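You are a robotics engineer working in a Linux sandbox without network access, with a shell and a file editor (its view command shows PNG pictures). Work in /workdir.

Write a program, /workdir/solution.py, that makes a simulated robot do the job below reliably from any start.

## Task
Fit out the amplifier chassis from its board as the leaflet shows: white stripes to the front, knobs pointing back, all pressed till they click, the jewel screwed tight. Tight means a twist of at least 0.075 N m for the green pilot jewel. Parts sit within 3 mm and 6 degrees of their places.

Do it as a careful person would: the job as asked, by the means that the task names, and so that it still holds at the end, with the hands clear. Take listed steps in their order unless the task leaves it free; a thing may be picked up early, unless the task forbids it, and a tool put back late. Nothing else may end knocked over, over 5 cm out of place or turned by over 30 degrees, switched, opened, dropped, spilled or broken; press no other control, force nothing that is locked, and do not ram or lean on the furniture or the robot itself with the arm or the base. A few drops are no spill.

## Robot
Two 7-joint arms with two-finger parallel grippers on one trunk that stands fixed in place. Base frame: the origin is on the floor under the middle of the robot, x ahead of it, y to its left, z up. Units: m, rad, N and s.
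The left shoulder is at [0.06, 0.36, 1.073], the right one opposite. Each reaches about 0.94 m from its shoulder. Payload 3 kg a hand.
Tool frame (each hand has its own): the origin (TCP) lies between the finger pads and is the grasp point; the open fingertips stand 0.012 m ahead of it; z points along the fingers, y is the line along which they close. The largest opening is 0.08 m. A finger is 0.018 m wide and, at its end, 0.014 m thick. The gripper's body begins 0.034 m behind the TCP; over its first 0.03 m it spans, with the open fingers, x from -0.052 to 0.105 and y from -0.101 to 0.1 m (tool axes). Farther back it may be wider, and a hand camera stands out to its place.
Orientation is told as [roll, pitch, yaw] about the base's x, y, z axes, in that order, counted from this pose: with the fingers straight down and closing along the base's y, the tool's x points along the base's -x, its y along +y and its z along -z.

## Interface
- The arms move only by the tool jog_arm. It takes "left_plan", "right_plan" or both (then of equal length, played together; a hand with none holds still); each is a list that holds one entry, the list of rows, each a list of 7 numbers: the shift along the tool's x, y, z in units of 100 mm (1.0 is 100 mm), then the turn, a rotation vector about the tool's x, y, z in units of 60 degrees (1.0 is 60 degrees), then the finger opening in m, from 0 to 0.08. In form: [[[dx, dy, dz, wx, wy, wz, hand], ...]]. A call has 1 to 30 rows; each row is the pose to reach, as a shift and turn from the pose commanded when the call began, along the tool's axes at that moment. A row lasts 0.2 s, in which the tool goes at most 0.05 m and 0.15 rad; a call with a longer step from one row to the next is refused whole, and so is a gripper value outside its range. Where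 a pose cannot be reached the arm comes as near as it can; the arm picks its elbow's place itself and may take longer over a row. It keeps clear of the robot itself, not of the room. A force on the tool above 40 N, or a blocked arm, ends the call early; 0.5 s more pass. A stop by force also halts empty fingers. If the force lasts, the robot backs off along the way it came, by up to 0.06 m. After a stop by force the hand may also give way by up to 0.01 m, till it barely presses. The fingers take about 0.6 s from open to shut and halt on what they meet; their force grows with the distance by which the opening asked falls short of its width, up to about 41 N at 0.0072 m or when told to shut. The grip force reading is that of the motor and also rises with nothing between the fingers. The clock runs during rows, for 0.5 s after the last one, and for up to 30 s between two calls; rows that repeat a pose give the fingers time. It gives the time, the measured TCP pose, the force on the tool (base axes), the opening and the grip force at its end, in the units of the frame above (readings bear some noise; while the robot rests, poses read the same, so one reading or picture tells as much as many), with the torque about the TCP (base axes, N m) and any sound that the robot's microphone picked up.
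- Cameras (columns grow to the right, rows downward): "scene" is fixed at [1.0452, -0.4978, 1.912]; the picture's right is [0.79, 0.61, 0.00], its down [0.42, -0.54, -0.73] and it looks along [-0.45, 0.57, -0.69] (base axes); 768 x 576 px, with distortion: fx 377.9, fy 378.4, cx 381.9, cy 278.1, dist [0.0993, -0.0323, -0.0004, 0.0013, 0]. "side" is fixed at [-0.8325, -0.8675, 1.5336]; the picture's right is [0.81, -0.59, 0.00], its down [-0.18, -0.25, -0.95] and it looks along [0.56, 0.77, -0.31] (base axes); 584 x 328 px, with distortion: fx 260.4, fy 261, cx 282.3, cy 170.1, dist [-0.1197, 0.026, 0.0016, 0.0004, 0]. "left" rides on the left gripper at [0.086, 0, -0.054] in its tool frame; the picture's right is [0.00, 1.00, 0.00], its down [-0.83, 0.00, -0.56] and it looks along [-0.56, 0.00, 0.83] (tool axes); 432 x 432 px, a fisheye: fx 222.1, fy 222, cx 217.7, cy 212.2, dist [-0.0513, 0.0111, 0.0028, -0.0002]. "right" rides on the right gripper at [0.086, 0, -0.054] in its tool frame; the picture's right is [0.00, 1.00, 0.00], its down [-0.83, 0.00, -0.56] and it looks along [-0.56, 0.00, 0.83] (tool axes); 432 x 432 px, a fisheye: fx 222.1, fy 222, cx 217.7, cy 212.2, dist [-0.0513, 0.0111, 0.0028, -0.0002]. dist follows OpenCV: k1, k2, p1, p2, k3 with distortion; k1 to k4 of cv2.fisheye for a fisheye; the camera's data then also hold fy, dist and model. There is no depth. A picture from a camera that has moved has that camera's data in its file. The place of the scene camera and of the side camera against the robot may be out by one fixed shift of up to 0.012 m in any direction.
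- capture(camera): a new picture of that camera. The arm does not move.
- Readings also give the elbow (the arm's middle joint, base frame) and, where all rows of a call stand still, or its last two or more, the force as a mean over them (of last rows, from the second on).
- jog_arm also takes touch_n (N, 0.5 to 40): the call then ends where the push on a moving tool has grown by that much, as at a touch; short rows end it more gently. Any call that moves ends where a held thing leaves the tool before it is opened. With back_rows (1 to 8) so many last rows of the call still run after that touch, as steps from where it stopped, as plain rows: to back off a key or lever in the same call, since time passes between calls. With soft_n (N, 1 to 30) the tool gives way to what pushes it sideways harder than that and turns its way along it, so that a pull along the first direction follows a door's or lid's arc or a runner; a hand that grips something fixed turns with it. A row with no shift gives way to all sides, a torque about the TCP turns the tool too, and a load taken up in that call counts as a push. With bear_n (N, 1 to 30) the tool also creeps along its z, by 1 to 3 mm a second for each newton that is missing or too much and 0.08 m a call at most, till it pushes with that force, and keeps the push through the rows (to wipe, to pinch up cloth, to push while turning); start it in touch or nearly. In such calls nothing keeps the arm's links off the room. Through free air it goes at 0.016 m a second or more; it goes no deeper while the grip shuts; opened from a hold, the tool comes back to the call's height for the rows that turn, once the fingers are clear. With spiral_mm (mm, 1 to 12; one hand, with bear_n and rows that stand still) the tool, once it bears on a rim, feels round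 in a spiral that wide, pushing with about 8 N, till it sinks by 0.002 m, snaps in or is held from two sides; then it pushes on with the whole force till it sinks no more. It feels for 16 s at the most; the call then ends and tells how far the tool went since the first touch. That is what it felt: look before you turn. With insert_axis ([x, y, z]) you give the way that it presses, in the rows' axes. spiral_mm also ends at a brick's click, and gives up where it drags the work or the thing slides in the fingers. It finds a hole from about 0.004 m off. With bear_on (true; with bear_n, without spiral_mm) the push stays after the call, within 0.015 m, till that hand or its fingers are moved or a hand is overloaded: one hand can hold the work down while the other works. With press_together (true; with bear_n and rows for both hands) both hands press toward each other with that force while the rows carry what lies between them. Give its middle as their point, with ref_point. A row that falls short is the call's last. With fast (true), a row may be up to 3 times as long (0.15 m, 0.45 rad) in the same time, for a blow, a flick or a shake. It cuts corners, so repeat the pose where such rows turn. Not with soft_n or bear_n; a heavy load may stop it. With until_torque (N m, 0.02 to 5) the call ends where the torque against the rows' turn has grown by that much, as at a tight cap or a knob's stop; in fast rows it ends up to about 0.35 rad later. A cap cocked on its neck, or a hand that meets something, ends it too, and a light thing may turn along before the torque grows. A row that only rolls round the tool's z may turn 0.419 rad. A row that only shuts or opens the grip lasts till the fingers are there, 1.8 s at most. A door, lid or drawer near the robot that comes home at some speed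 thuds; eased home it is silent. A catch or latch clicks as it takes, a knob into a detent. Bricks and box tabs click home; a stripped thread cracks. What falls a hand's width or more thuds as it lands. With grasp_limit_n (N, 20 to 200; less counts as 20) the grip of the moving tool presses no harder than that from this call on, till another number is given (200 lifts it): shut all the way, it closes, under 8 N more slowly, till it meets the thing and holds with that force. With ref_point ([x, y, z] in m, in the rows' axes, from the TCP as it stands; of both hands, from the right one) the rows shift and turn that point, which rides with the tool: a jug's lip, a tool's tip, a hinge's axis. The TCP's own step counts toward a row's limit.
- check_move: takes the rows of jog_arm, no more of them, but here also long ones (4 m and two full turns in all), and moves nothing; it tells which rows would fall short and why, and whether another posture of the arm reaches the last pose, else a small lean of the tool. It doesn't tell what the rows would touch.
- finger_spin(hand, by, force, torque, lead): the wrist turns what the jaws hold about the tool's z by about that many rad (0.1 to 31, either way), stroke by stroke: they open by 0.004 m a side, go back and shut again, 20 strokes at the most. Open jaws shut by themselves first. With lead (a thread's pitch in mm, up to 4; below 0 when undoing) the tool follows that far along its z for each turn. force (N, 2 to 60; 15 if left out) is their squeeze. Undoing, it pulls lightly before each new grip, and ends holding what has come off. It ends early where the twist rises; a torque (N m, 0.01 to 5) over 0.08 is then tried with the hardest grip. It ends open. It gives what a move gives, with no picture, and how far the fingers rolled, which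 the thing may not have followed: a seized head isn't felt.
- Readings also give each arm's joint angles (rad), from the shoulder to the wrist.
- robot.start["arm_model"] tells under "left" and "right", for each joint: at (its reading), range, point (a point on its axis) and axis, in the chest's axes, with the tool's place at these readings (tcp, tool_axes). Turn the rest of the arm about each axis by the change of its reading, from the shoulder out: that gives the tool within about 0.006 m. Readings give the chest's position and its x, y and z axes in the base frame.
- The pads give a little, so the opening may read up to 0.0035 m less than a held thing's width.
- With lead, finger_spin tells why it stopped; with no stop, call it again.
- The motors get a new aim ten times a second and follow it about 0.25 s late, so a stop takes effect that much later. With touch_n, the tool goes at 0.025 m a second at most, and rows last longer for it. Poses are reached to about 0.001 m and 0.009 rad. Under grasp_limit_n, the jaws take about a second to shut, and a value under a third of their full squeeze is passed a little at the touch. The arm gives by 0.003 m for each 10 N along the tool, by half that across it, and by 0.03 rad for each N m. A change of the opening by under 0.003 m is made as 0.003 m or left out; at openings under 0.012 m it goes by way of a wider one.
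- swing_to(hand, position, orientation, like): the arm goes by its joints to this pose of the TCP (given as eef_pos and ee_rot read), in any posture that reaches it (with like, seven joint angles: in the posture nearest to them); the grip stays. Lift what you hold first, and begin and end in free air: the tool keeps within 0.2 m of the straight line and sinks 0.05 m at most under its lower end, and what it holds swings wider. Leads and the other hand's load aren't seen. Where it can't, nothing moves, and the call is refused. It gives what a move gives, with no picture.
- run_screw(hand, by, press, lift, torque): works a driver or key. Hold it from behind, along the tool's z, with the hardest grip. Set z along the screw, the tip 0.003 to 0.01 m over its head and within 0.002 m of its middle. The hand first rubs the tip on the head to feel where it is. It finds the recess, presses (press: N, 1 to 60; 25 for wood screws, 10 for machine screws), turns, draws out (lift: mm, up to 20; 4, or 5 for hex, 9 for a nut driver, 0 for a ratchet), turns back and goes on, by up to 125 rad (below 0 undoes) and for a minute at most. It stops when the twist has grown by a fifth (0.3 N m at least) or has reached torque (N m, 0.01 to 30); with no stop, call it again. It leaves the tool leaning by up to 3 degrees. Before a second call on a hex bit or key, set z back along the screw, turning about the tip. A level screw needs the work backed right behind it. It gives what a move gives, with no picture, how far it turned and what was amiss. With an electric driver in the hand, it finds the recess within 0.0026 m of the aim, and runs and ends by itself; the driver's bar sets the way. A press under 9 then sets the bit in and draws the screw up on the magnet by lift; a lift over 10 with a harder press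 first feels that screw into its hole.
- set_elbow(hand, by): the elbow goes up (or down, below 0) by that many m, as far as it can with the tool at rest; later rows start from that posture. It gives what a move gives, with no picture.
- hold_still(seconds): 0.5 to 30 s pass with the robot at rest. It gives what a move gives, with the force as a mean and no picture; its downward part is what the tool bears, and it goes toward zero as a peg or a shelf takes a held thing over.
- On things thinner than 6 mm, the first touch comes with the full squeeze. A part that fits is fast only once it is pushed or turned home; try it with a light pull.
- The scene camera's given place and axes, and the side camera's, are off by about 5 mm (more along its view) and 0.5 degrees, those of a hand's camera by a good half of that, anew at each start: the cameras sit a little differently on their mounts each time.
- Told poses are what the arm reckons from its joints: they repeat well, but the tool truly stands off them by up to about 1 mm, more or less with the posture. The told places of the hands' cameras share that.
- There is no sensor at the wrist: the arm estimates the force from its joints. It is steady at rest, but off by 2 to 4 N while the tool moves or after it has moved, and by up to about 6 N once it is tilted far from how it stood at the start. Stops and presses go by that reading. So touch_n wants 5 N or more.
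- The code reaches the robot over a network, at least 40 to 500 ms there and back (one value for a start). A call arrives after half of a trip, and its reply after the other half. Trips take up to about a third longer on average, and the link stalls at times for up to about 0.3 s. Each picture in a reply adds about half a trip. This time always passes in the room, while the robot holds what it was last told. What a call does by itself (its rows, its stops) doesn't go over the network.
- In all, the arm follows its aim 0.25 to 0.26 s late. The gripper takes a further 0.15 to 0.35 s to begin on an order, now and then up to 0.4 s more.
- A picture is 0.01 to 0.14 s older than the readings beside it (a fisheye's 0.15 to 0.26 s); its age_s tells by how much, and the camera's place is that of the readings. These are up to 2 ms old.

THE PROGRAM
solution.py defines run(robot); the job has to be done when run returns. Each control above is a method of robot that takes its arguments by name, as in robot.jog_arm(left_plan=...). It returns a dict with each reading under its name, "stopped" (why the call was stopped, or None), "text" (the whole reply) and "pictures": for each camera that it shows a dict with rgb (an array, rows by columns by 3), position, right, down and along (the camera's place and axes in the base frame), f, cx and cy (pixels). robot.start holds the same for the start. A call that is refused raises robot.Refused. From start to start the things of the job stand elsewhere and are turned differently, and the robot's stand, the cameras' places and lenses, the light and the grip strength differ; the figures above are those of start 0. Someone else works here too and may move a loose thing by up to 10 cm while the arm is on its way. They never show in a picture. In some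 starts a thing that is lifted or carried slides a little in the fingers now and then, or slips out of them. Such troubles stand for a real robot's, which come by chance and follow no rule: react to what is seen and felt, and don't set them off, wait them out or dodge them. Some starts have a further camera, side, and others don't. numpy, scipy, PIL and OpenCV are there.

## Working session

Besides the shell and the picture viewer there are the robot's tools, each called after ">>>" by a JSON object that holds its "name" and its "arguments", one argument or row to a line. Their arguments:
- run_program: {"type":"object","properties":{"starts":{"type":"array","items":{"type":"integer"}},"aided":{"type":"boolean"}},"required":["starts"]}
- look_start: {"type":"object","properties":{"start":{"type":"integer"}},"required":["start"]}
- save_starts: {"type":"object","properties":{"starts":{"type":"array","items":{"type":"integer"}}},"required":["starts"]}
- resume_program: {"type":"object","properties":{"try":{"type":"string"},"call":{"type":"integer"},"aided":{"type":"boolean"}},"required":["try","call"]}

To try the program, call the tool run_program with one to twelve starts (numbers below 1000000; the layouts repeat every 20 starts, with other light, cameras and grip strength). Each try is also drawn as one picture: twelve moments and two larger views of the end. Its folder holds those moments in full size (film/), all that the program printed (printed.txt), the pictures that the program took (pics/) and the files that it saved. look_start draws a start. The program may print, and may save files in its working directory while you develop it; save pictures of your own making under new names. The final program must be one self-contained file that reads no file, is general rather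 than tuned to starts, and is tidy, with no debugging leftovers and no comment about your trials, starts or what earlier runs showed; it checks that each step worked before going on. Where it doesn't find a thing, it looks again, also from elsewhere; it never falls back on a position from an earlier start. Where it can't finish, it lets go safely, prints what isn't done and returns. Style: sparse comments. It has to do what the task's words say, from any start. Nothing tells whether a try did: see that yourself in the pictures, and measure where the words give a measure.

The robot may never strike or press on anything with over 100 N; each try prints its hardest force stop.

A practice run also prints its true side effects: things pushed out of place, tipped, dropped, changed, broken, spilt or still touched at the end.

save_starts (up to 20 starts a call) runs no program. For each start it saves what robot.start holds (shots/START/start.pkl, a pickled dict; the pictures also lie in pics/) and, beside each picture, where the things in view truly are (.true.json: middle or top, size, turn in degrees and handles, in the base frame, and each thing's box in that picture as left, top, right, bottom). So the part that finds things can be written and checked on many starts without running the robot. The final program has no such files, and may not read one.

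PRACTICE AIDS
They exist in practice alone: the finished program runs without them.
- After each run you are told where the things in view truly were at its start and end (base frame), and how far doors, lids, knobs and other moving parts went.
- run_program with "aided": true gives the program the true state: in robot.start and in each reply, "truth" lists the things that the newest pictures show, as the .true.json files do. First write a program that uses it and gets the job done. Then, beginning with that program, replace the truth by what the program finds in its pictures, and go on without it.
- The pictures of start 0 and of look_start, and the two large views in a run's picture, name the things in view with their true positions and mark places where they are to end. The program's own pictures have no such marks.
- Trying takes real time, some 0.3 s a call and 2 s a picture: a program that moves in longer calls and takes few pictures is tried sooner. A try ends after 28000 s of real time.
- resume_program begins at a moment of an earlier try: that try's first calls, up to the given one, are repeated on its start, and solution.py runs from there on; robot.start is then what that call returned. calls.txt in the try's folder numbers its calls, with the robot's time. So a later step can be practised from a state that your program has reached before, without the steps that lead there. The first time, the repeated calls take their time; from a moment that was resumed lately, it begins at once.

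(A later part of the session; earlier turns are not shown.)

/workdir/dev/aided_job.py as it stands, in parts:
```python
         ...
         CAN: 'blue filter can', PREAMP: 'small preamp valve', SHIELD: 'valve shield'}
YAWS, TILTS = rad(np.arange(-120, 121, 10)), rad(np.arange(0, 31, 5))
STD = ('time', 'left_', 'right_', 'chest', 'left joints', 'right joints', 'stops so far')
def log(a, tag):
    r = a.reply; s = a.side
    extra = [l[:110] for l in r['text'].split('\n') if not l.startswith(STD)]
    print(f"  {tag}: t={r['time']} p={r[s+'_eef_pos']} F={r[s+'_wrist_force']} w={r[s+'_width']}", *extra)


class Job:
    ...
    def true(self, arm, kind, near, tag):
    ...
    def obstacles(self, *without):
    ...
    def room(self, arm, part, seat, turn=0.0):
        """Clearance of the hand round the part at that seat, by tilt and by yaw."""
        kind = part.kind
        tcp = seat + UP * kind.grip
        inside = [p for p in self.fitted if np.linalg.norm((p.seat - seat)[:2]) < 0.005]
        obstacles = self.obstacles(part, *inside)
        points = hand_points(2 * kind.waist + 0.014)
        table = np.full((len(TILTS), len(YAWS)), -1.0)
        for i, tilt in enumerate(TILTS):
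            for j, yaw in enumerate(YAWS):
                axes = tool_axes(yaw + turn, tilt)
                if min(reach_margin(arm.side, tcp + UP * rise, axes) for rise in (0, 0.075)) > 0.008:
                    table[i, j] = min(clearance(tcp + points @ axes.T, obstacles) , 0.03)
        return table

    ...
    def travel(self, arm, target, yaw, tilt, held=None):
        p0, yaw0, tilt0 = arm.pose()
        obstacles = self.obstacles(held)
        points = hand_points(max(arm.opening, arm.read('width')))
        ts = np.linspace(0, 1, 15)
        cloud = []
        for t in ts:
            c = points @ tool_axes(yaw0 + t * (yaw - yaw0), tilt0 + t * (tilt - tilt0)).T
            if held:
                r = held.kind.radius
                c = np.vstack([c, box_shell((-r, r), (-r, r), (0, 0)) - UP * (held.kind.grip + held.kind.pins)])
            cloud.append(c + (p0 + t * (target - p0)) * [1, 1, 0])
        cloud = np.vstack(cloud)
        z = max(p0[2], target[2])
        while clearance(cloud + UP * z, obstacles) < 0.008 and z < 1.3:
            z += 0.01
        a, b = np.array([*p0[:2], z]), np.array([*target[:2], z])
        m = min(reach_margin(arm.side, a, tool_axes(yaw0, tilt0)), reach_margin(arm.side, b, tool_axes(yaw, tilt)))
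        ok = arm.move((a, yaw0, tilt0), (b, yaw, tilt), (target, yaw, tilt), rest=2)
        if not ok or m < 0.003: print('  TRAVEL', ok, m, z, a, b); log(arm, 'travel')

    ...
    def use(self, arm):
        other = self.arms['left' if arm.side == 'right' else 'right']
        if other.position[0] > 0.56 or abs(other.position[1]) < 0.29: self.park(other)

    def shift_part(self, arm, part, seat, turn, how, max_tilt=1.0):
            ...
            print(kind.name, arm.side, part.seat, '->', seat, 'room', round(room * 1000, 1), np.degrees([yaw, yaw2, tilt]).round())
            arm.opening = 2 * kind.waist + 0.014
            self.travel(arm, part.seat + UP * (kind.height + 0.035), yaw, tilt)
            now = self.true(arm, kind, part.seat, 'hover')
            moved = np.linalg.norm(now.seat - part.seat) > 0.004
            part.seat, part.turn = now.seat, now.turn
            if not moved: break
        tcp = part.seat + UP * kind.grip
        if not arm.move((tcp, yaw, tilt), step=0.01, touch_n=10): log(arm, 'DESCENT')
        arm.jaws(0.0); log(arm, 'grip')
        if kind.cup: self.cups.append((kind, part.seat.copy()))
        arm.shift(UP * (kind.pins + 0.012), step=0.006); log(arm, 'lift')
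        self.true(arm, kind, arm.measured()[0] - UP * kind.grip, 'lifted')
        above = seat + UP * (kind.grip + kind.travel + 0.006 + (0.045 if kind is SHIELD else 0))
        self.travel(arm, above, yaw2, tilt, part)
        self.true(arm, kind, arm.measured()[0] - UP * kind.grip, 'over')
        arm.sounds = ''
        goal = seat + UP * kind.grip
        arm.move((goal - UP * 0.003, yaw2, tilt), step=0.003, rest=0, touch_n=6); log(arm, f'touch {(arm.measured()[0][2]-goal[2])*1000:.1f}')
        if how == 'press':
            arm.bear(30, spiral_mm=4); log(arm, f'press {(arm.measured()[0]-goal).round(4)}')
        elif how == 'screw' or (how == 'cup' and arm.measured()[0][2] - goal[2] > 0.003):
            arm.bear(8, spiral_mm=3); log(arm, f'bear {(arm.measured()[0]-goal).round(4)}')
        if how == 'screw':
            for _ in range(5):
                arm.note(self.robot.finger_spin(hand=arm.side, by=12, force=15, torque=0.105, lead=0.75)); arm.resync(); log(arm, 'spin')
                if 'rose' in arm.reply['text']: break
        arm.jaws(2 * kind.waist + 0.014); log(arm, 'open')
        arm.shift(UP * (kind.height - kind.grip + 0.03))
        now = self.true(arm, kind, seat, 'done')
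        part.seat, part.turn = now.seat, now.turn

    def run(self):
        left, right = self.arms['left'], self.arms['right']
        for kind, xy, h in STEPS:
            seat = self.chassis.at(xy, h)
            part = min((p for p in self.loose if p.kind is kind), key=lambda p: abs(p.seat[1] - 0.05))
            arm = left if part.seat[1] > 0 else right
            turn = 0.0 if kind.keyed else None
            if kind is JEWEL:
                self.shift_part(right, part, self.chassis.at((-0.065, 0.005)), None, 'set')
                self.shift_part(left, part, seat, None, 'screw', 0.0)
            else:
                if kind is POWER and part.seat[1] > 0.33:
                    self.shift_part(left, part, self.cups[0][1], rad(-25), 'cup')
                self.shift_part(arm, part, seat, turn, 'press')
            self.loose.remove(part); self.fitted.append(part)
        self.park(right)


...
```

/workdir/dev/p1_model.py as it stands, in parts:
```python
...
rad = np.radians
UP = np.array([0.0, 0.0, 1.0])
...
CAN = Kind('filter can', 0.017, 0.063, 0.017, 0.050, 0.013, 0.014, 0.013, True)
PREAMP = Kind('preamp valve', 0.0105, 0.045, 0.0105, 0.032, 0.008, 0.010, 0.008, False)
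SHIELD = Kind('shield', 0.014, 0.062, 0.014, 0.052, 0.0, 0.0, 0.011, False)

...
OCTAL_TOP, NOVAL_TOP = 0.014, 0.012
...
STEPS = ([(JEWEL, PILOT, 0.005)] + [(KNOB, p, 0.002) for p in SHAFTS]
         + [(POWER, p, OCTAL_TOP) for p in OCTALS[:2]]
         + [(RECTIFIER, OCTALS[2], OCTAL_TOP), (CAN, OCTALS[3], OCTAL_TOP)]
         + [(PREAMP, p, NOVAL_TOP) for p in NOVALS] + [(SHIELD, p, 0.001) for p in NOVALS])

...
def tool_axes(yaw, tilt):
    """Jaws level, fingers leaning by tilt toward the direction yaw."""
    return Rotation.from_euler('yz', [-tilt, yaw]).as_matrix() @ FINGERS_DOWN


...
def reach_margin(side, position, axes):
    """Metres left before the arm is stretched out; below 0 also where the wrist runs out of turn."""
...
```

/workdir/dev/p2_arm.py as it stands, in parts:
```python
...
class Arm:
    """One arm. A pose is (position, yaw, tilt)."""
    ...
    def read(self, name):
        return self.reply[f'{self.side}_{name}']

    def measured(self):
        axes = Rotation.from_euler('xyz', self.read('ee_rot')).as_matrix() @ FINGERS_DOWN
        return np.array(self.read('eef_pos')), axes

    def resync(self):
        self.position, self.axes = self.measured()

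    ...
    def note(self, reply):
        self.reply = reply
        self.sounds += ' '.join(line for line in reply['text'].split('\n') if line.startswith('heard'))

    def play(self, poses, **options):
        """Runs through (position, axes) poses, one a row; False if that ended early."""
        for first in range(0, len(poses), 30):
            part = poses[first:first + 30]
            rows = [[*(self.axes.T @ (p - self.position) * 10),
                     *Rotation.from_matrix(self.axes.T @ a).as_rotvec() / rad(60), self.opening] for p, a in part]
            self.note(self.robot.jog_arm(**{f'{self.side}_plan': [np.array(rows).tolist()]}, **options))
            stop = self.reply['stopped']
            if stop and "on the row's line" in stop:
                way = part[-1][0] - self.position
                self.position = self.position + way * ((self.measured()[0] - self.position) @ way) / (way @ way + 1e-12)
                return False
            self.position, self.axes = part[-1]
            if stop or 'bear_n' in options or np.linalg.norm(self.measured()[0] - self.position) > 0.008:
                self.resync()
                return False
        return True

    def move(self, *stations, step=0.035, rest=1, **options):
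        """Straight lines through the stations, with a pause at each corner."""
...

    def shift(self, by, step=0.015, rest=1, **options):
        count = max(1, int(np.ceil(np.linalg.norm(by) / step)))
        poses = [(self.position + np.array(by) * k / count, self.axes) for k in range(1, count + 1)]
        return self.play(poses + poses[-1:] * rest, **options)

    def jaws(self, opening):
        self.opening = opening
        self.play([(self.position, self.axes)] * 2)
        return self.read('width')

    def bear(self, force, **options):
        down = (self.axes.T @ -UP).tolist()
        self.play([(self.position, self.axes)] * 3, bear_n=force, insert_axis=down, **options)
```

```bash
cd /workdir; cat $(ls -d runs/* | tail -1)/printed.txt | grep -v "^  grip\|^  open" | sed 's/stopped in row [0-9]* ([a-z]* hand): the force on the tool changed.*/TOUCH/; s/stopped in row [0-9]* ([a-z]* hand): it sank.*/SANK/; s/the [a-z]* tool went since the first touch/went/'
```

```text
jewel right [ 0.68  -0.225  0.895] -> [0.7   0.055 0.943] room 2.3 [20.  0.  5.]
    true hover #1: off [0. 0. 0.] yaw -90.0 tilt 0 
  lift: t=15.2 p=[0.68, -0.225, 0.9221] F=[0.4, 1.6, 0.1] w=0.0195
    true lifted #2: off [ 0.   0.  -0.1] yaw -90.0 tilt 0 
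    true over #3: off [-0.5 -0.1  0.3] yaw -110.0 tilt 0 
  touch -0.3: t=23.0 p=[0.7001, 0.0554, 0.9577] F=[-0.9, 1.1, 4.9] w=0.0195
    true done #4: off [0. 0. 0.] yaw -110.0 tilt 0 
jewel left [0.7   0.055 0.943] -> [0.6975 0.16   0.948 ] room 3.0 [0. 0. 0.]
    true hover #5: off [0. 0. 0.] yaw -110.0 tilt 0 
  lift: t=45.1 p=[0.6999, 0.0545, 0.9699] F=[0.6, 0.7, -1.0] w=0.0196
    true lifted #6: off [ 0.1 -0.5  0.1] yaw -110.0 tilt 0 
    true over #7: off [-0.3 -0.1  0. ] yaw -110.0 tilt 0 
  touch 1.4: t=51.5 p=[0.6973, 0.1598, 0.9644] F=[1.1, -0.2, 1.4] w=0.0196 TOUCH
  bear [-0.0003 -0.0001  0.0014]: t=56.3 p=[0.6972, 0.1599, 0.9644] F=[2.7, -0.1, 0.8] w=0.0196 went: [-0.0001, 0.0, 0.0] SANK
  spin: t=117.2 p=[0.698, 0.1601, 0.9639] F=[-0.3, -0.4, 0.2] w=0.0323 fingers rolled: 8.971 strokes: 8
  spin: t=129.3 p=[0.6976, 0.1604, 0.9644] F=[0.8, 0.6, 1.1] w=0.0321 fingers rolled: 0.035 strokes: 2 stopped: the twist at the wrist rose to the torque asked for
    true done #8: off [0.5 0.  0. ] yaw 95.0 tilt 0 
knob left [0.68  0.29  0.895] -> [0.6975 0.     0.945 ] room 5.1 [-20. -60.  10.]
    true hover #9: off [1. 0. 0.] yaw -50.0 tilt 0 
  lift: t=143.8 p=[0.6813, 0.2898, 0.9229] F=[0.4, 0.5, -0.7] w=0.0208
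    true lifted #10: off [-0.3  0.2  0.6] yaw -50.0 tilt 0 
    true over #11: off [-0.4  0.3  1. ] yaw -90.0 tilt 0 
  touch 0.7: t=152.2 p=[0.6977, -0.0003, 0.9622] F=[0.9, 0.4, 1.9] w=0.0208 TOUCH
  press [ 0.0003 -0.0002 -0.0006]: t=157.8 p=[0.6978, -0.0002, 0.9609] F=[0.8, 0.3, 1.3] w=0.0208 went: [-0.0003, -0.0001, -0.0011] heard: snap SANK
    true done #12: off [-0.5  0.   0. ] yaw -90.0 tilt 0 
knob left [0.68  0.365 0.895] -> [ 0.6975 -0.06    0.945 ] room 5.1 [20. 45. 10.]
    true hover #13: off [1. 0. 0.] yaw -115.0 tilt 0 
  lift: t=173.4 p=[0.6818, 0.3648, 0.9232] F=[1.5, 0.5, -0.6] w=0.0211
    true lifted #14: off [-0.8 -0.8  0.3] yaw -115.0 tilt 0 
    true over #15: off [-0.3 -0.9  0.1] yaw -90.0 tilt 0 
  touch 0.9: t=182.8 p=[0.6977, -0.0596, 0.9624] F=[0.5, -0.4, 0.8] w=0.0211 TOUCH
  press [0.0005 0.0006 0.0001]: t=188.2 p=[0.698, -0.0594, 0.9616] F=[1.3, 0.0, 1.0] w=0.0211 went: [0.0001, 0.0004, -0.0011] heard: snap SANK
    true done #16: off [-0.5  0.   0. ] yaw -90.0 tilt 0 
power valve left [0.825 0.29  0.909] -> [0.817 0.09  0.957] room 12.2 [-50. -65.  20.]
    true hover #17: off [1. 0. 0.] yaw -75.0 tilt 0 
  lift: t=206.0 p=[0.8262, 0.2898, 1.0037] F=[0.8, 0.2, -1.7] w=0.0296
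    true lifted #18: off [-0.2  0.2  0.3] yaw -75.0 tilt 0 
    true over #19: off [0.1 0.5 0.6] yaw -90.0 tilt 0 
  touch 11.7: t=213.8 p=[0.8177, 0.0899, 1.0387] F=[0.9, -0.1, 0.8] w=0.0296 TOUCH
  press [-0.0006 -0.0002 -0.0011]: t=218.1 p=[0.8164, 0.0898, 1.0259] F=[-2.0, -1.0, 2.5] w=0.0296 went: [-0.0008, -0.0002, -0.0127] heard: snap SANK
    true done #20: off [-1.  0.  0.] yaw -89.0 tilt 0 
power valve left [0.825 0.365 0.909] -> [0.826 0.29  0.909] room 12.2 [70. 65.  0.]
    true hover #21: off [1. 0. 0.] yaw -110.0 tilt 0 
  lift: t=236.8 p=[0.8261, 0.3649, 1.0037] F=[1.2, 0.1, -1.1] w=0.0316
    true lifted #22: off [-0.1 -0.9  0.3] yaw -110.0 tilt 0 
    true over #23: off [-0.7  0.   1. ] yaw -115.0 tilt 0 
  touch -0.2: t=243.5 p=[0.8267, 0.2903, 0.9788] F=[-1.0, 1.4, 5.3] w=0.0316
    true done #24: off [0. 0. 0.] yaw -115.0 tilt 0 
power valve left [0.826 0.29  0.909] -> [0.817 0.02  0.957] room 7.4 [-70. -45.  20.]
    true hover #25: off [0. 0. 0.] yaw -115.0 tilt 0 
  lift: t=262.7 p=[0.8265, 0.2897, 1.0034] F=[0.2, 1.3, -1.7] w=0.0316
    true lifted #26: off [-0.5  0.3  0.6] yaw -115.0 tilt 0 
  TRAVEL True 0.0010871402628512827 1.1360000000000001 [0.826 0.29  1.136] [0.817 0.02  1.136]
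  travel: t=268.5 p=[0.818, 0.0197, 1.045] F=[0.7, 0.2, 0.2] w=0.0316
    true over #27: off [0.  0.3 1. ] yaw -90.0 tilt 1 
  touch 8.7: t=271.2 p=[0.8173, 0.0192, 1.0357] F=[1.0, 0.5, -2.3] w=0.0316 TOUCH
  press [-0.0006 -0.0006 -0.0013]: t=275.9 p=[0.8164, 0.0194, 1.0257] F=[-0.1, -0.6, 2.2] w=0.0316 went: [-0.0009, -0.0001, -0.008] heard: snap SANK
    true done #28: off [-1. -1.  0.] yaw -90.0 tilt 0 
rectifier left [0.75  0.29  0.909] -> [0.7475 0.125  0.957 ] room 14.2 [-30.  -0.   5.]
    true hover #29: off [1. 0. 0.] yaw -120.0 tilt 0 
  lift: t=293.2 p=[0.7517, 0.29, 0.9836] F=[0.3, -0.6, -0.9] w=0.029
    true lifted #30: off [-0.7  0.   0.4] yaw -120.0 tilt 0 
    true over #31: off [-0.9 -0.5  0.6] yaw -90.0 tilt 0 
  touch 5.5: t=300.6 p=[0.7491, 0.1252, 1.0125] F=[1.0, -0.6, -2.8] w=0.029 TOUCH
  press [-0.0015  0.0008  0.0036]: t=318.1 p=[0.746, 0.1258, 1.0106] F=[-0.2, 0.2, 6.8] w=0.029 went: [-0.0028, 0.0007, -0.002]
    true done #32: off [-1.5  0.   5. ] yaw -91.0 tilt 2 !!!!
filter can left [0.75  0.365 0.909] -> [0.7475 0.195  0.957 ] room 7.5 [60. 35.  0.]
    true hover #33: off [1. 0. 0.] yaw -65.0 tilt 0 
  lift: t=335.3 p=[0.7505, 0.3667, 0.9789] F=[0.2, 0.4, -1.5] w=0.0344
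    true lifted #34: off [-0.5 -1.7  6.1] yaw -65.0 tilt 0 !!!!
    true over #35: off [-1.2 -0.7  6.7] yaw -90.0 tilt 0 !!!!
  touch 0.3: t=342.4 p=[0.7482, 0.196, 1.0073] F=[2.4, 0.7, -1.7] w=0.0344 TOUCH
  press [ 0.0013 -0.0015 -0.0047]: t=360.3 p=[0.7488, 0.1935, 1.0023] F=[-2.3, 0.8, 10.6] w=0.0344 went: [0.0003, -0.0024, -0.0002]
    true done #36: off [0.5 0.  1. ] yaw -92.0 tilt 0 
preamp valve right [ 0.825 -0.172  0.905] -> [0.7475 0.025  0.955 ] room 12.3 [90. 40. 10.]
  TRAVEL False -0.015546318782752477 1.12 [ 0.55 -0.3   1.12] [ 0.825 -0.172  1.12 ]
  travel: t=373.5 p=[0.8107, -0.1767, 1.1185] F=[0.2, 0.3, -0.2] w=0.0355 right hand out of reach, approached as far as the arm can: row 15 (row 15: the arm is stretched; short by 0.01
    true hover #37: off [0. 0. 0.] yaw -90.0 tilt 0 
  lift: t=386.1 p=[0.8247, -0.1713, 0.9573] F=[0.4, 1.6, -0.9] w=0.021
    true lifted #38: off [ 0.3 -0.7 -0.3] yaw -90.0 tilt 0 
    true over #39: off [-0.7 -1.  -0.5] yaw -140.0 tilt 0 
  touch 7.8: t=394.0 p=[0.7486, 0.0256, 0.9948] F=[0.9, 1.1, 2.5] w=0.021 TOUCH
  press [ 0.001  -0.0006  0.0014]: t=402.9 p=[0.7485, 0.0244, 0.9884] F=[0.0, 2.5, 2.3] w=0.021 went: [0.0003, -0.0009, -0.006] heard: snap SANK
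    true done #40: off [ 0.5 -1.   2. ] yaw -140.0 tilt 2 
preamp valve right [ 0.825 -0.227  0.905] -> [ 0.7475 -0.03    0.955 ] room 12.4 [-40.  40.   0.]
    true hover #41: off [0. 0. 0.] yaw -90.0 tilt 0 
  lift: t=419.5 p=[0.8253, -0.227, 0.9551] F=[0.9, 0.4, -0.9] w=0.0209
    true lifted #42: off [-0.3  0.   1.9] yaw -90.0 tilt 0 
    true over #43: off [0.  0.  2.3] yaw -11.0 tilt 1 
  touch 7.0: t=427.9 p=[0.7477, -0.0302, 0.994] F=[0.0, 0.6, 0.7] w=0.0209 TOUCH
  press [-0.0006 -0.0016 -0.0009]: t=437.4 p=[0.7469, -0.0316, 0.9861] F=[-0.6, 1.3, 1.7] w=0.0208 went: [-0.0006, -0.0011, -0.0057] heard: snap SANK
    true done #44: off [-0.5 -1.   2. ] yaw -11.0 tilt 2 
preamp valve right [ 0.825 -0.282  0.905] -> [ 0.7475 -0.085   0.955 ] room 12.4 [ 0. 40.  0.]
    true hover #45: off [0. 0. 0.] yaw -90.0 tilt 0 
  lift: t=453.1 p=[0.8261, -0.282, 0.9566] F=[0.3, 0.7, -0.3] w=0.021
    true lifted #46: off [-0.1  0.   0.4] yaw -90.0 tilt 0 
    true over #47: off [-0.3 -0.6  0.2] yaw -50.0 tilt 0 
  touch 8.2: t=460.3 p=[0.7478, -0.0849, 0.9952] F=[-1.0, 1.6, 1.6] w=0.021 TOUCH
  press [ 0.0001 -0.0005  0.0002]: t=469.5 p=[0.7476, -0.0855, 0.9872] F=[-2.3, 2.5, 1.8] w=0.021 went: [0.0, -0.0009, -0.0059] heard: snap SANK
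    true done #48: off [-0.5 -1.   1. ] yaw -50.0 tilt 1 
shield right [ 0.75  -0.172  0.895] -> [0.7475 0.025  0.944 ] room 14.7 [60. 40.  5.]
    true hover #49: off [0. 0. 0.] yaw -90.0 tilt 0 
  lift: t=483.6 p=[0.7503, -0.172, 0.9581] F=[0.2, 1.3, -1.6] w=0.0284
    true lifted #50: off [-0.3  0.  -0.1] yaw -90.0 tilt 0 
    true over #51: off [-1.  -0.6  0.4] yaw -110.0 tilt 0 
  touch 1.8: t=494.6 p=[0.7477, 0.0246, 0.9978] F=[-0.3, 1.8, 1.2] w=0.0284 TOUCH
  press [-0.0014 -0.0019  0.0023]: t=502.5 p=[0.7461, 0.0231, 0.9983] F=[0.7, 1.3, 2.7] w=0.0284 went: [-0.0017, -0.0016, 0.0004] SANK
    true done #52: off [0.5 0.  2. ] yaw -107.0 tilt 0 
shield right [ 0.75  -0.227  0.895] -> [ 0.7475 -0.03    0.944 ] room 12.8 [-40.  40.   0.]
    true hover #53: off [0. 0. 0.] yaw -90.0 tilt 0 
  lift: t=518.6 p=[0.7506, -0.2275, 0.9571] F=[0.1, 0.8, -1.0] w=0.0281
    true lifted #54: off [-0.6  0.5  0.9] yaw -90.0 tilt 0 
    true over #55: off [-0.6  0.1  1.4] yaw -10.0 tilt 0 
  touch 1.2: t=530.5 p=[0.7482, -0.0299, 0.9972] F=[0.3, 0.8, 0.3] w=0.0279 TOUCH
  press [ 0.0002 -0.0006 -0.0003]: t=539.2 p=[0.7477, -0.0306, 0.9957] F=[7.8, 7.1, -2.3] w=0.0278 went: [-0.0006, -0.0006, -0.0014] heard: snap SANK
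    true done #56: off [-0.5  0.   1. ] yaw -7.0 tilt 0 
shield right [ 0.75  -0.282  0.895] -> [ 0.7475 -0.085   0.944 ] room 12.6 [ 0. 40.  0.]
    true hover #57: off [0. 0. 0.] yaw -90.0 tilt 0 
  lift: t=555.3 p=[0.7507, -0.2837, 0.9574] F=[0.3, 0.6, -1.2] w=0.0284
    true lifted #58: off [-0.7 -0.3  1.6] yaw -90.0 tilt 0 
    true over #59: off [-0.3 -0.1  2. ] yaw -50.0 tilt 0 
  touch 9.2: t=566.0 p=[0.7472, -0.0874, 1.0052] F=[0.8, 0.6, 1.0] w=0.0284 TOUCH
  press [ 0.0002  0.     -0.0006]: t=572.2 p=[0.7477, -0.085, 0.9954] F=[-0.3, 0.7, 3.6] w=0.0284 went: [0.0003, 0.0025, -0.0099] heard: snap SANK
    true done #60: off [-0.5  0.   1. ] yaw -50.0 tilt 0 
```

```bash
cd /workdir; grep -n " 300.6 \| 342.4 \| 494.6 \| 213.8 \| 394.0 " runs/010_start0/calls.txt; cat > dev/exp_tail.py <<'E'

def run(robot):
    a = Arm(robot, 'left'); a.opening = 0.0
    log(a, 'start')
    z0 = a.measured()[0][2]
    for k in range(14):
        a.shift(-UP * 0.0012, rest=2); log(a, f'push {(a.measured()[0][2]-z0)*1000:.1f}')
        if a.sounds or a.reply['stopped']: break
    print(list(a.reply))
    r = robot.capture(camera='left'); print([t for t in r['truth'] if 'rectifier' in t['name']])
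E
cat dev/p1_model.py dev/p2_arm.py dev/aided_job.py dev/exp_tail.py > solution.py
```

```text
64:64 213.8 s jog_arm
102:102 300.6 s jog_arm
115:115 342.4 s jog_arm
129:129 394.0 s jog_arm
168:168 494.6 s jog_arm
```

>>> {"name": "resume_program", "arguments": {
  "try": "010_start0",
  "call": 102,
  "aided": true
}}

```text
start 0: the program ran to its end; ended at 323 s after 15 calls; force stops 0; side effects: va rect is still touched; picture: runs/011_start0/film.png
truly, at the start (base frame, m): blue filter can middle [0.75, 0.365, 0.934], turned -65.0 degrees; brown-based rectifier valve middle [0.75, 0.29, 0.937], turned -120.0 degrees; tall power valve middle [0.825, 0.29, 0.947], turned -75.0 degrees; tall power valve middle [0.825, 0.365, 0.947], turned -110.0 degrees; small preamp valve middle [0.825, -0.172, 0.924], turned -90.0 degrees; small preamp valve middle [0.825, -0.227, 0.924], turned -90.0 degrees; small preamp valve middle [0.825, -0.282, 0.924], turned -90.0 degrees; valve shield middle [0.75, -0.172, 0.926], turned -90.0 degrees; valve shield middle [0.75, -0.227, 0.926], turned -90.0 degrees; valve shield middle [0.75, -0.282, 0.926], turned -90.0 degrees; oxblood pointer knob middle [0.68, 0.29, 0.904], turned -50.0 degrees; oxblood pointer knob middle [0.68, 0.365, 0.904], turned -115.0 degrees; green pilot jewel middle [0.68, -0.225, 0.903], turned -90.0 degrees; amplifier chassis middle [0.763, 0.05, 0.954], turned -90.0 degrees; amplifier kit board middle [0.755, 0.05, 0.894], turned -90.0 degrees; amplifier leaflet middle [0.737, 0.646, 1.013], turned -91.0 degrees
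truly, at the end (base frame, m): blue filter can middle [0.751, 0.365, 0.934], turned -65.0 degrees; brown-based rectifier valve middle [0.748, 0.125, 0.985], turned -91.0 degrees; tall power valve middle [0.816, 0.089, 0.995], turned -89.0 degrees; tall power valve middle [0.816, 0.019, 0.995], turned -90.0 degrees; small preamp valve middle [0.825, -0.172, 0.924], turned -90.0 degrees; small preamp valve middle [0.825, -0.227, 0.924], turned -90.0 degrees; small preamp valve middle [0.825, -0.282, 0.924], turned -90.0 degrees; valve shield middle [0.75, -0.172, 0.926], turned -90.0 degrees; valve shield middle [0.75, -0.227, 0.926], turned -90.0 degrees; valve shield middle [0.75, -0.282, 0.926], turned -90.0 degrees; oxblood pointer knob middle [0.697, 0.0, 0.954], turned -90.0 degrees; oxblood pointer knob middle [0.697, -0.06, 0.954], turned -90.0 degrees; green pilot jewel middle [0.698, 0.16, 0.956], turned 95.0 degrees; amplifier chassis middle [0.764, 0.05, 0.954], turned -90.0 degrees; amplifier kit board middle [0.755, 0.05, 0.894], turned -90.0 degrees; rechargeable cell middle [0.935, 0.15, 0.887], turned -172.0 degrees
truly, parts that move: flux cleaner spray trigger turns from 0 (shut) to 20 (open) degrees: -0 at the start, -0 to -0 on the way, -0 at the end; cell tester test button slides from 0 (shut) to 4 (open) mm: -0 at the start, -0 to -0 on the way, -0 at the end
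  start: t=300.6 p=[0.7491, 0.1252, 1.0125] F=[1.0, -0.6, -2.8] w=0.029 stopped in row 7 (left hand): the force on the tool changed by as much as was asked; the commanded pose now li
  push 0.2: t=302.1 p=[0.7488, 0.125, 1.0127] F=[2.0, 1.1, 0.3] w=0.029
  push 0.2: t=303.6 p=[0.7489, 0.125, 1.0127] F=[0.9, 0.4, 3.0] w=0.029
  push 0.2: t=305.1 p=[0.7489, 0.125, 1.0127] F=[0.4, 0.5, 4.6] w=0.029
  push 0.2: t=306.7 p=[0.7489, 0.125, 1.0127] F=[-0.2, 0.7, 7.6] w=0.029
  push -0.1: t=308.2 p=[0.7489, 0.125, 1.0124] F=[-0.3, 0.8, 8.6] w=0.029
  push -0.4: t=309.9 p=[0.749, 0.1249, 1.0121] F=[-0.5, 0.8, 10.2] w=0.029
  push -0.7: t=311.4 p=[0.7491, 0.1249, 1.0118] F=[-0.8, 1.1, 11.3] w=0.029
  push -1.0: t=312.9 p=[0.749, 0.1248, 1.0115] F=[0.9, 1.7, 13.0] w=0.029
  push -1.0: t=314.4 p=[0.7492, 0.1248, 1.0115] F=[-0.8, 1.3, 13.4] w=0.029
  push -1.5: t=315.9 p=[0.7489, 0.1247, 1.011] F=[-0.9, 1.1, 15.7] w=0.029
  push -1.6: t=317.5 p=[0.749, 0.1247, 1.0109] F=[-0.5, 1.1, 15.6] w=0.029
  push -1.8: t=319.0 p=[0.7487, 0.1247, 1.0107] F=[1.6, 0.9, 16.8] w=0.029
  push -2.2: t=320.5 p=[0.7492, 0.1247, 1.0103] F=[0.6, 1.2, 18.8] w=0.029
  push -6.3: t=322.0 p=[0.749, 0.1249, 1.0062] F=[0.5, 0.5, 15.0] w=0.029 heard: snap
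['stopped', 'text', 'time', 'left_eef_pos', 'left_ee_rot', 'left_wrist_force', 'left_mean force', 'left_torque', 'left_width', 'left_grip_force', 'left_joint angles', 'left_elbow', 'right_eef_pos', 'right_ee_rot', 'right_wrist_force', 'right_mean force', 'right_torque', 'right_width', 'right_grip_force', 'right_joint angles', 'right_elbow', "left joints allow a turn about the tool's z of", 'chest position', 'chest axes', 'heard', 'truth', 'pictures']
[{'name': 'brown-based rectifier valve', 'centre': [0.748, 0.125, 0.985], 'size': [0.033, 0.031, 0.08], 'yaw': -91.0, 'tilt': 0, 'foot_top_z': [0.944, 1.025]}]
```

```bash
cd /workdir; python3 - <<'E'
s=open('dev/p2_arm.py').read()
s=s.replace("""        self.sounds += ' '.join(line for line in reply['text'].split('\\n') if line.startswith('heard'))""","""        self.sounds += str(reply.get('heard') or '')""")
s=s.replace("""            if stop or 'bear_n' in options or np.linalg.norm(self.measured()[0] - self.position) > 0.008:""","""            if stop or 'bear_n' in options or 'out of reach' in self.reply['text']:""")
s=s.replace("""    def shift(self""","""    def settle(self, tolerance=0.0008):
        \"\"\"In free air: takes out what is left between the pose asked for and the one measured.\"\"\"
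        goal = self.position, self.axes
        for _ in range(2):
            position, axes = self.measured()
            if np.linalg.norm(position - goal[0]) < tolerance and Rotation.from_matrix(axes.T @ goal[1]).magnitude() < 0.008:
                break
            self.resync()
            self.play([goal] * 2)

    def shift(self""")
s=s.replace("""    def bear(self, force, **options):""","""    def bear(self, force, rows=3, **options):""").replace("self.axes)] * 3, bear_n","self.axes)] * rows, bear_n")
s=s.replace("self.play([(self.position, self.axes)] * 2)\n        return","self.play([(self.position, self.axes)])\n        return")
open('dev/p2_arm.py','w').write(s)
s=open('dev/p1_model.py').read()
s=s.replace("(PREAMP, p, NOVAL_TOP)","(PREAMP, p, NOVAL_TOP + 0.001)").replace("(SHIELD, p, 0.001)","(SHIELD, p, 0.002)").replace("0.010, 0.008, False)","0.010, 0.007, False)").replace("0.0, 0.0, 0.011, False","0.0, 0.0, 0.009, False")
s=s.replace("-0.0175","-0.018").replace("-0.0675","-0.068")
open('dev/p1_model.py','w').write(s)
s=open('dev/aided_job.py').read()
s=s.replace("""        ok = arm.move((a, yaw0, tilt0), (b, yaw, tilt), (target, yaw, tilt), rest=2)
""","""        while reach_margin(arm.side, b, tool_axes(yaw, tilt)) < 0.005 and b[2] > target[2]: b = b - UP * 0.005
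        ok = arm.move(*[s for s, d in (((a, yaw0, tilt0), a - p0), ((b, yaw, tilt), b - target), ((target, yaw, tilt), UP)) if np.linalg.norm(d) > 0.001], rest=2, step=0.04)
        if ok: arm.settle()
""").replace("if not ok or m < 0.003","if not ok")
s=s.replace("""            arm.bear(30, spiral_mm=4); log(arm, f'press {(arm.measured()[0]-goal).round(4)}')
""","""            if arm.measured()[0][2] - goal[2] > kind.travel - 0.0025:
                arm.bear(30, spiral_mm=4); log(arm, f'spiral {(arm.measured()[0]-goal).round(4)}')
            if 'snap' not in arm.sounds:
                arm.bear(30, 8); log(arm, f'press {(arm.measured()[0]-goal).round(4)}')
            if 'snap' not in arm.sounds:
                arm.shift(-UP * 0.02, step=0.002, touch_n=38); log(arm, f'HARD {(arm.measured()[0]-goal).round(4)}')
            if 'snap' not in arm.sounds: print('  NOSNAP !!!!')
""")
s=s.replace("""        now = self.true(arm, kind, seat, 'done')
        part.seat, part.turn = now.seat, now.turn
""","""        now = self.true(arm, kind, seat, 'done')
        if np.linalg.norm(now.seat - seat) < 0.02: part.seat, part.turn = now.seat, now.turn
        else: part.seat = seat
""")
s=s.replace("""        for kind, xy, h in STEPS:
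""","""        right.move((np.array([0.55, -0.3, 1.18]), 0, 0))
        for arm, views in ((left, [(0.62, 0.25, 1.18, 0, 0), (0.77, 0.31, 1.06, 0, 0), (0.76, 0.30, 1.06, 50, 0), (0.76, 0.16, 1.06, 60, 0), (0.76, 0.13, 1.06, 0, 0), (0.78, 0.10, 1.06, -60, 10)]),
                           (right, [(0.62, -0.2, 1.18, 0, 0), (0.76, -0.05, 1.05, 60, 10), (0.76, -0.04, 1.05, 0, 5), (0.74, -0.08, 1.05, -60, 0), (0.79, -0.227, 1.03, 0, 0), (0.78, -0.227, 1.03, 45, 0)])):
            self.use(arm)
            for k, (x, y, z, yaw, tilt) in enumerate(views):
                arm.move((np.array([x, y, z]), rad(yaw), rad(tilt)), rest=2, step=0.045)
                r = self.robot.capture(camera=arm.side)
                pickle.dump({**arm.reply, **r}, open(f's_{arm.side}{k}.pkl', 'wb'))
        for kind, xy, h in STEPS:
""")
s=s.replace("YAWS, TILTS = rad(np.arange(-120, 121, 10))","YAWS, TILTS = rad(np.arange(-90, 91, 10))")
s=s.replace("            for j, yaw in enumerate(YAWS):\n                axes = tool_axes(yaw + turn, tilt)","            for j, yaw in enumerate(YAWS):\n                axes = tool_axes(yaw + turn, tilt)")
s=s.replace("        obstacles = self.obstacles(part, *inside)\n","        obstacles = self.obstacles(part, *inside)\n")
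s=s.replace("""        if not arm.move((tcp, yaw, tilt), step=0.01, touch_n=10): log(arm, 'DESCENT')""","""        if not arm.move((tcp, yaw, tilt), step=0.012): log(arm, 'DESCENT')""")
s=s.replace("""        arm.move((goal - UP * 0.003, yaw2, tilt), step=0.003, rest=0, touch_n=6)""","""        if kind is SHIELD: arm.move((goal + UP * 0.014, yaw2, tilt), step=0.005, rest=0, touch_n=6)
        arm.move((goal - UP * 0.003, yaw2, tilt), step=0.004, rest=0, touch_n=6)""")
open('dev/aided_job.py','w').write(s)
E
cat dev/p1_model.py dev/p2_arm.py dev/aided_job.py > solution.py; python3 -m py_compile solution.py
```

```text
(no output)
```

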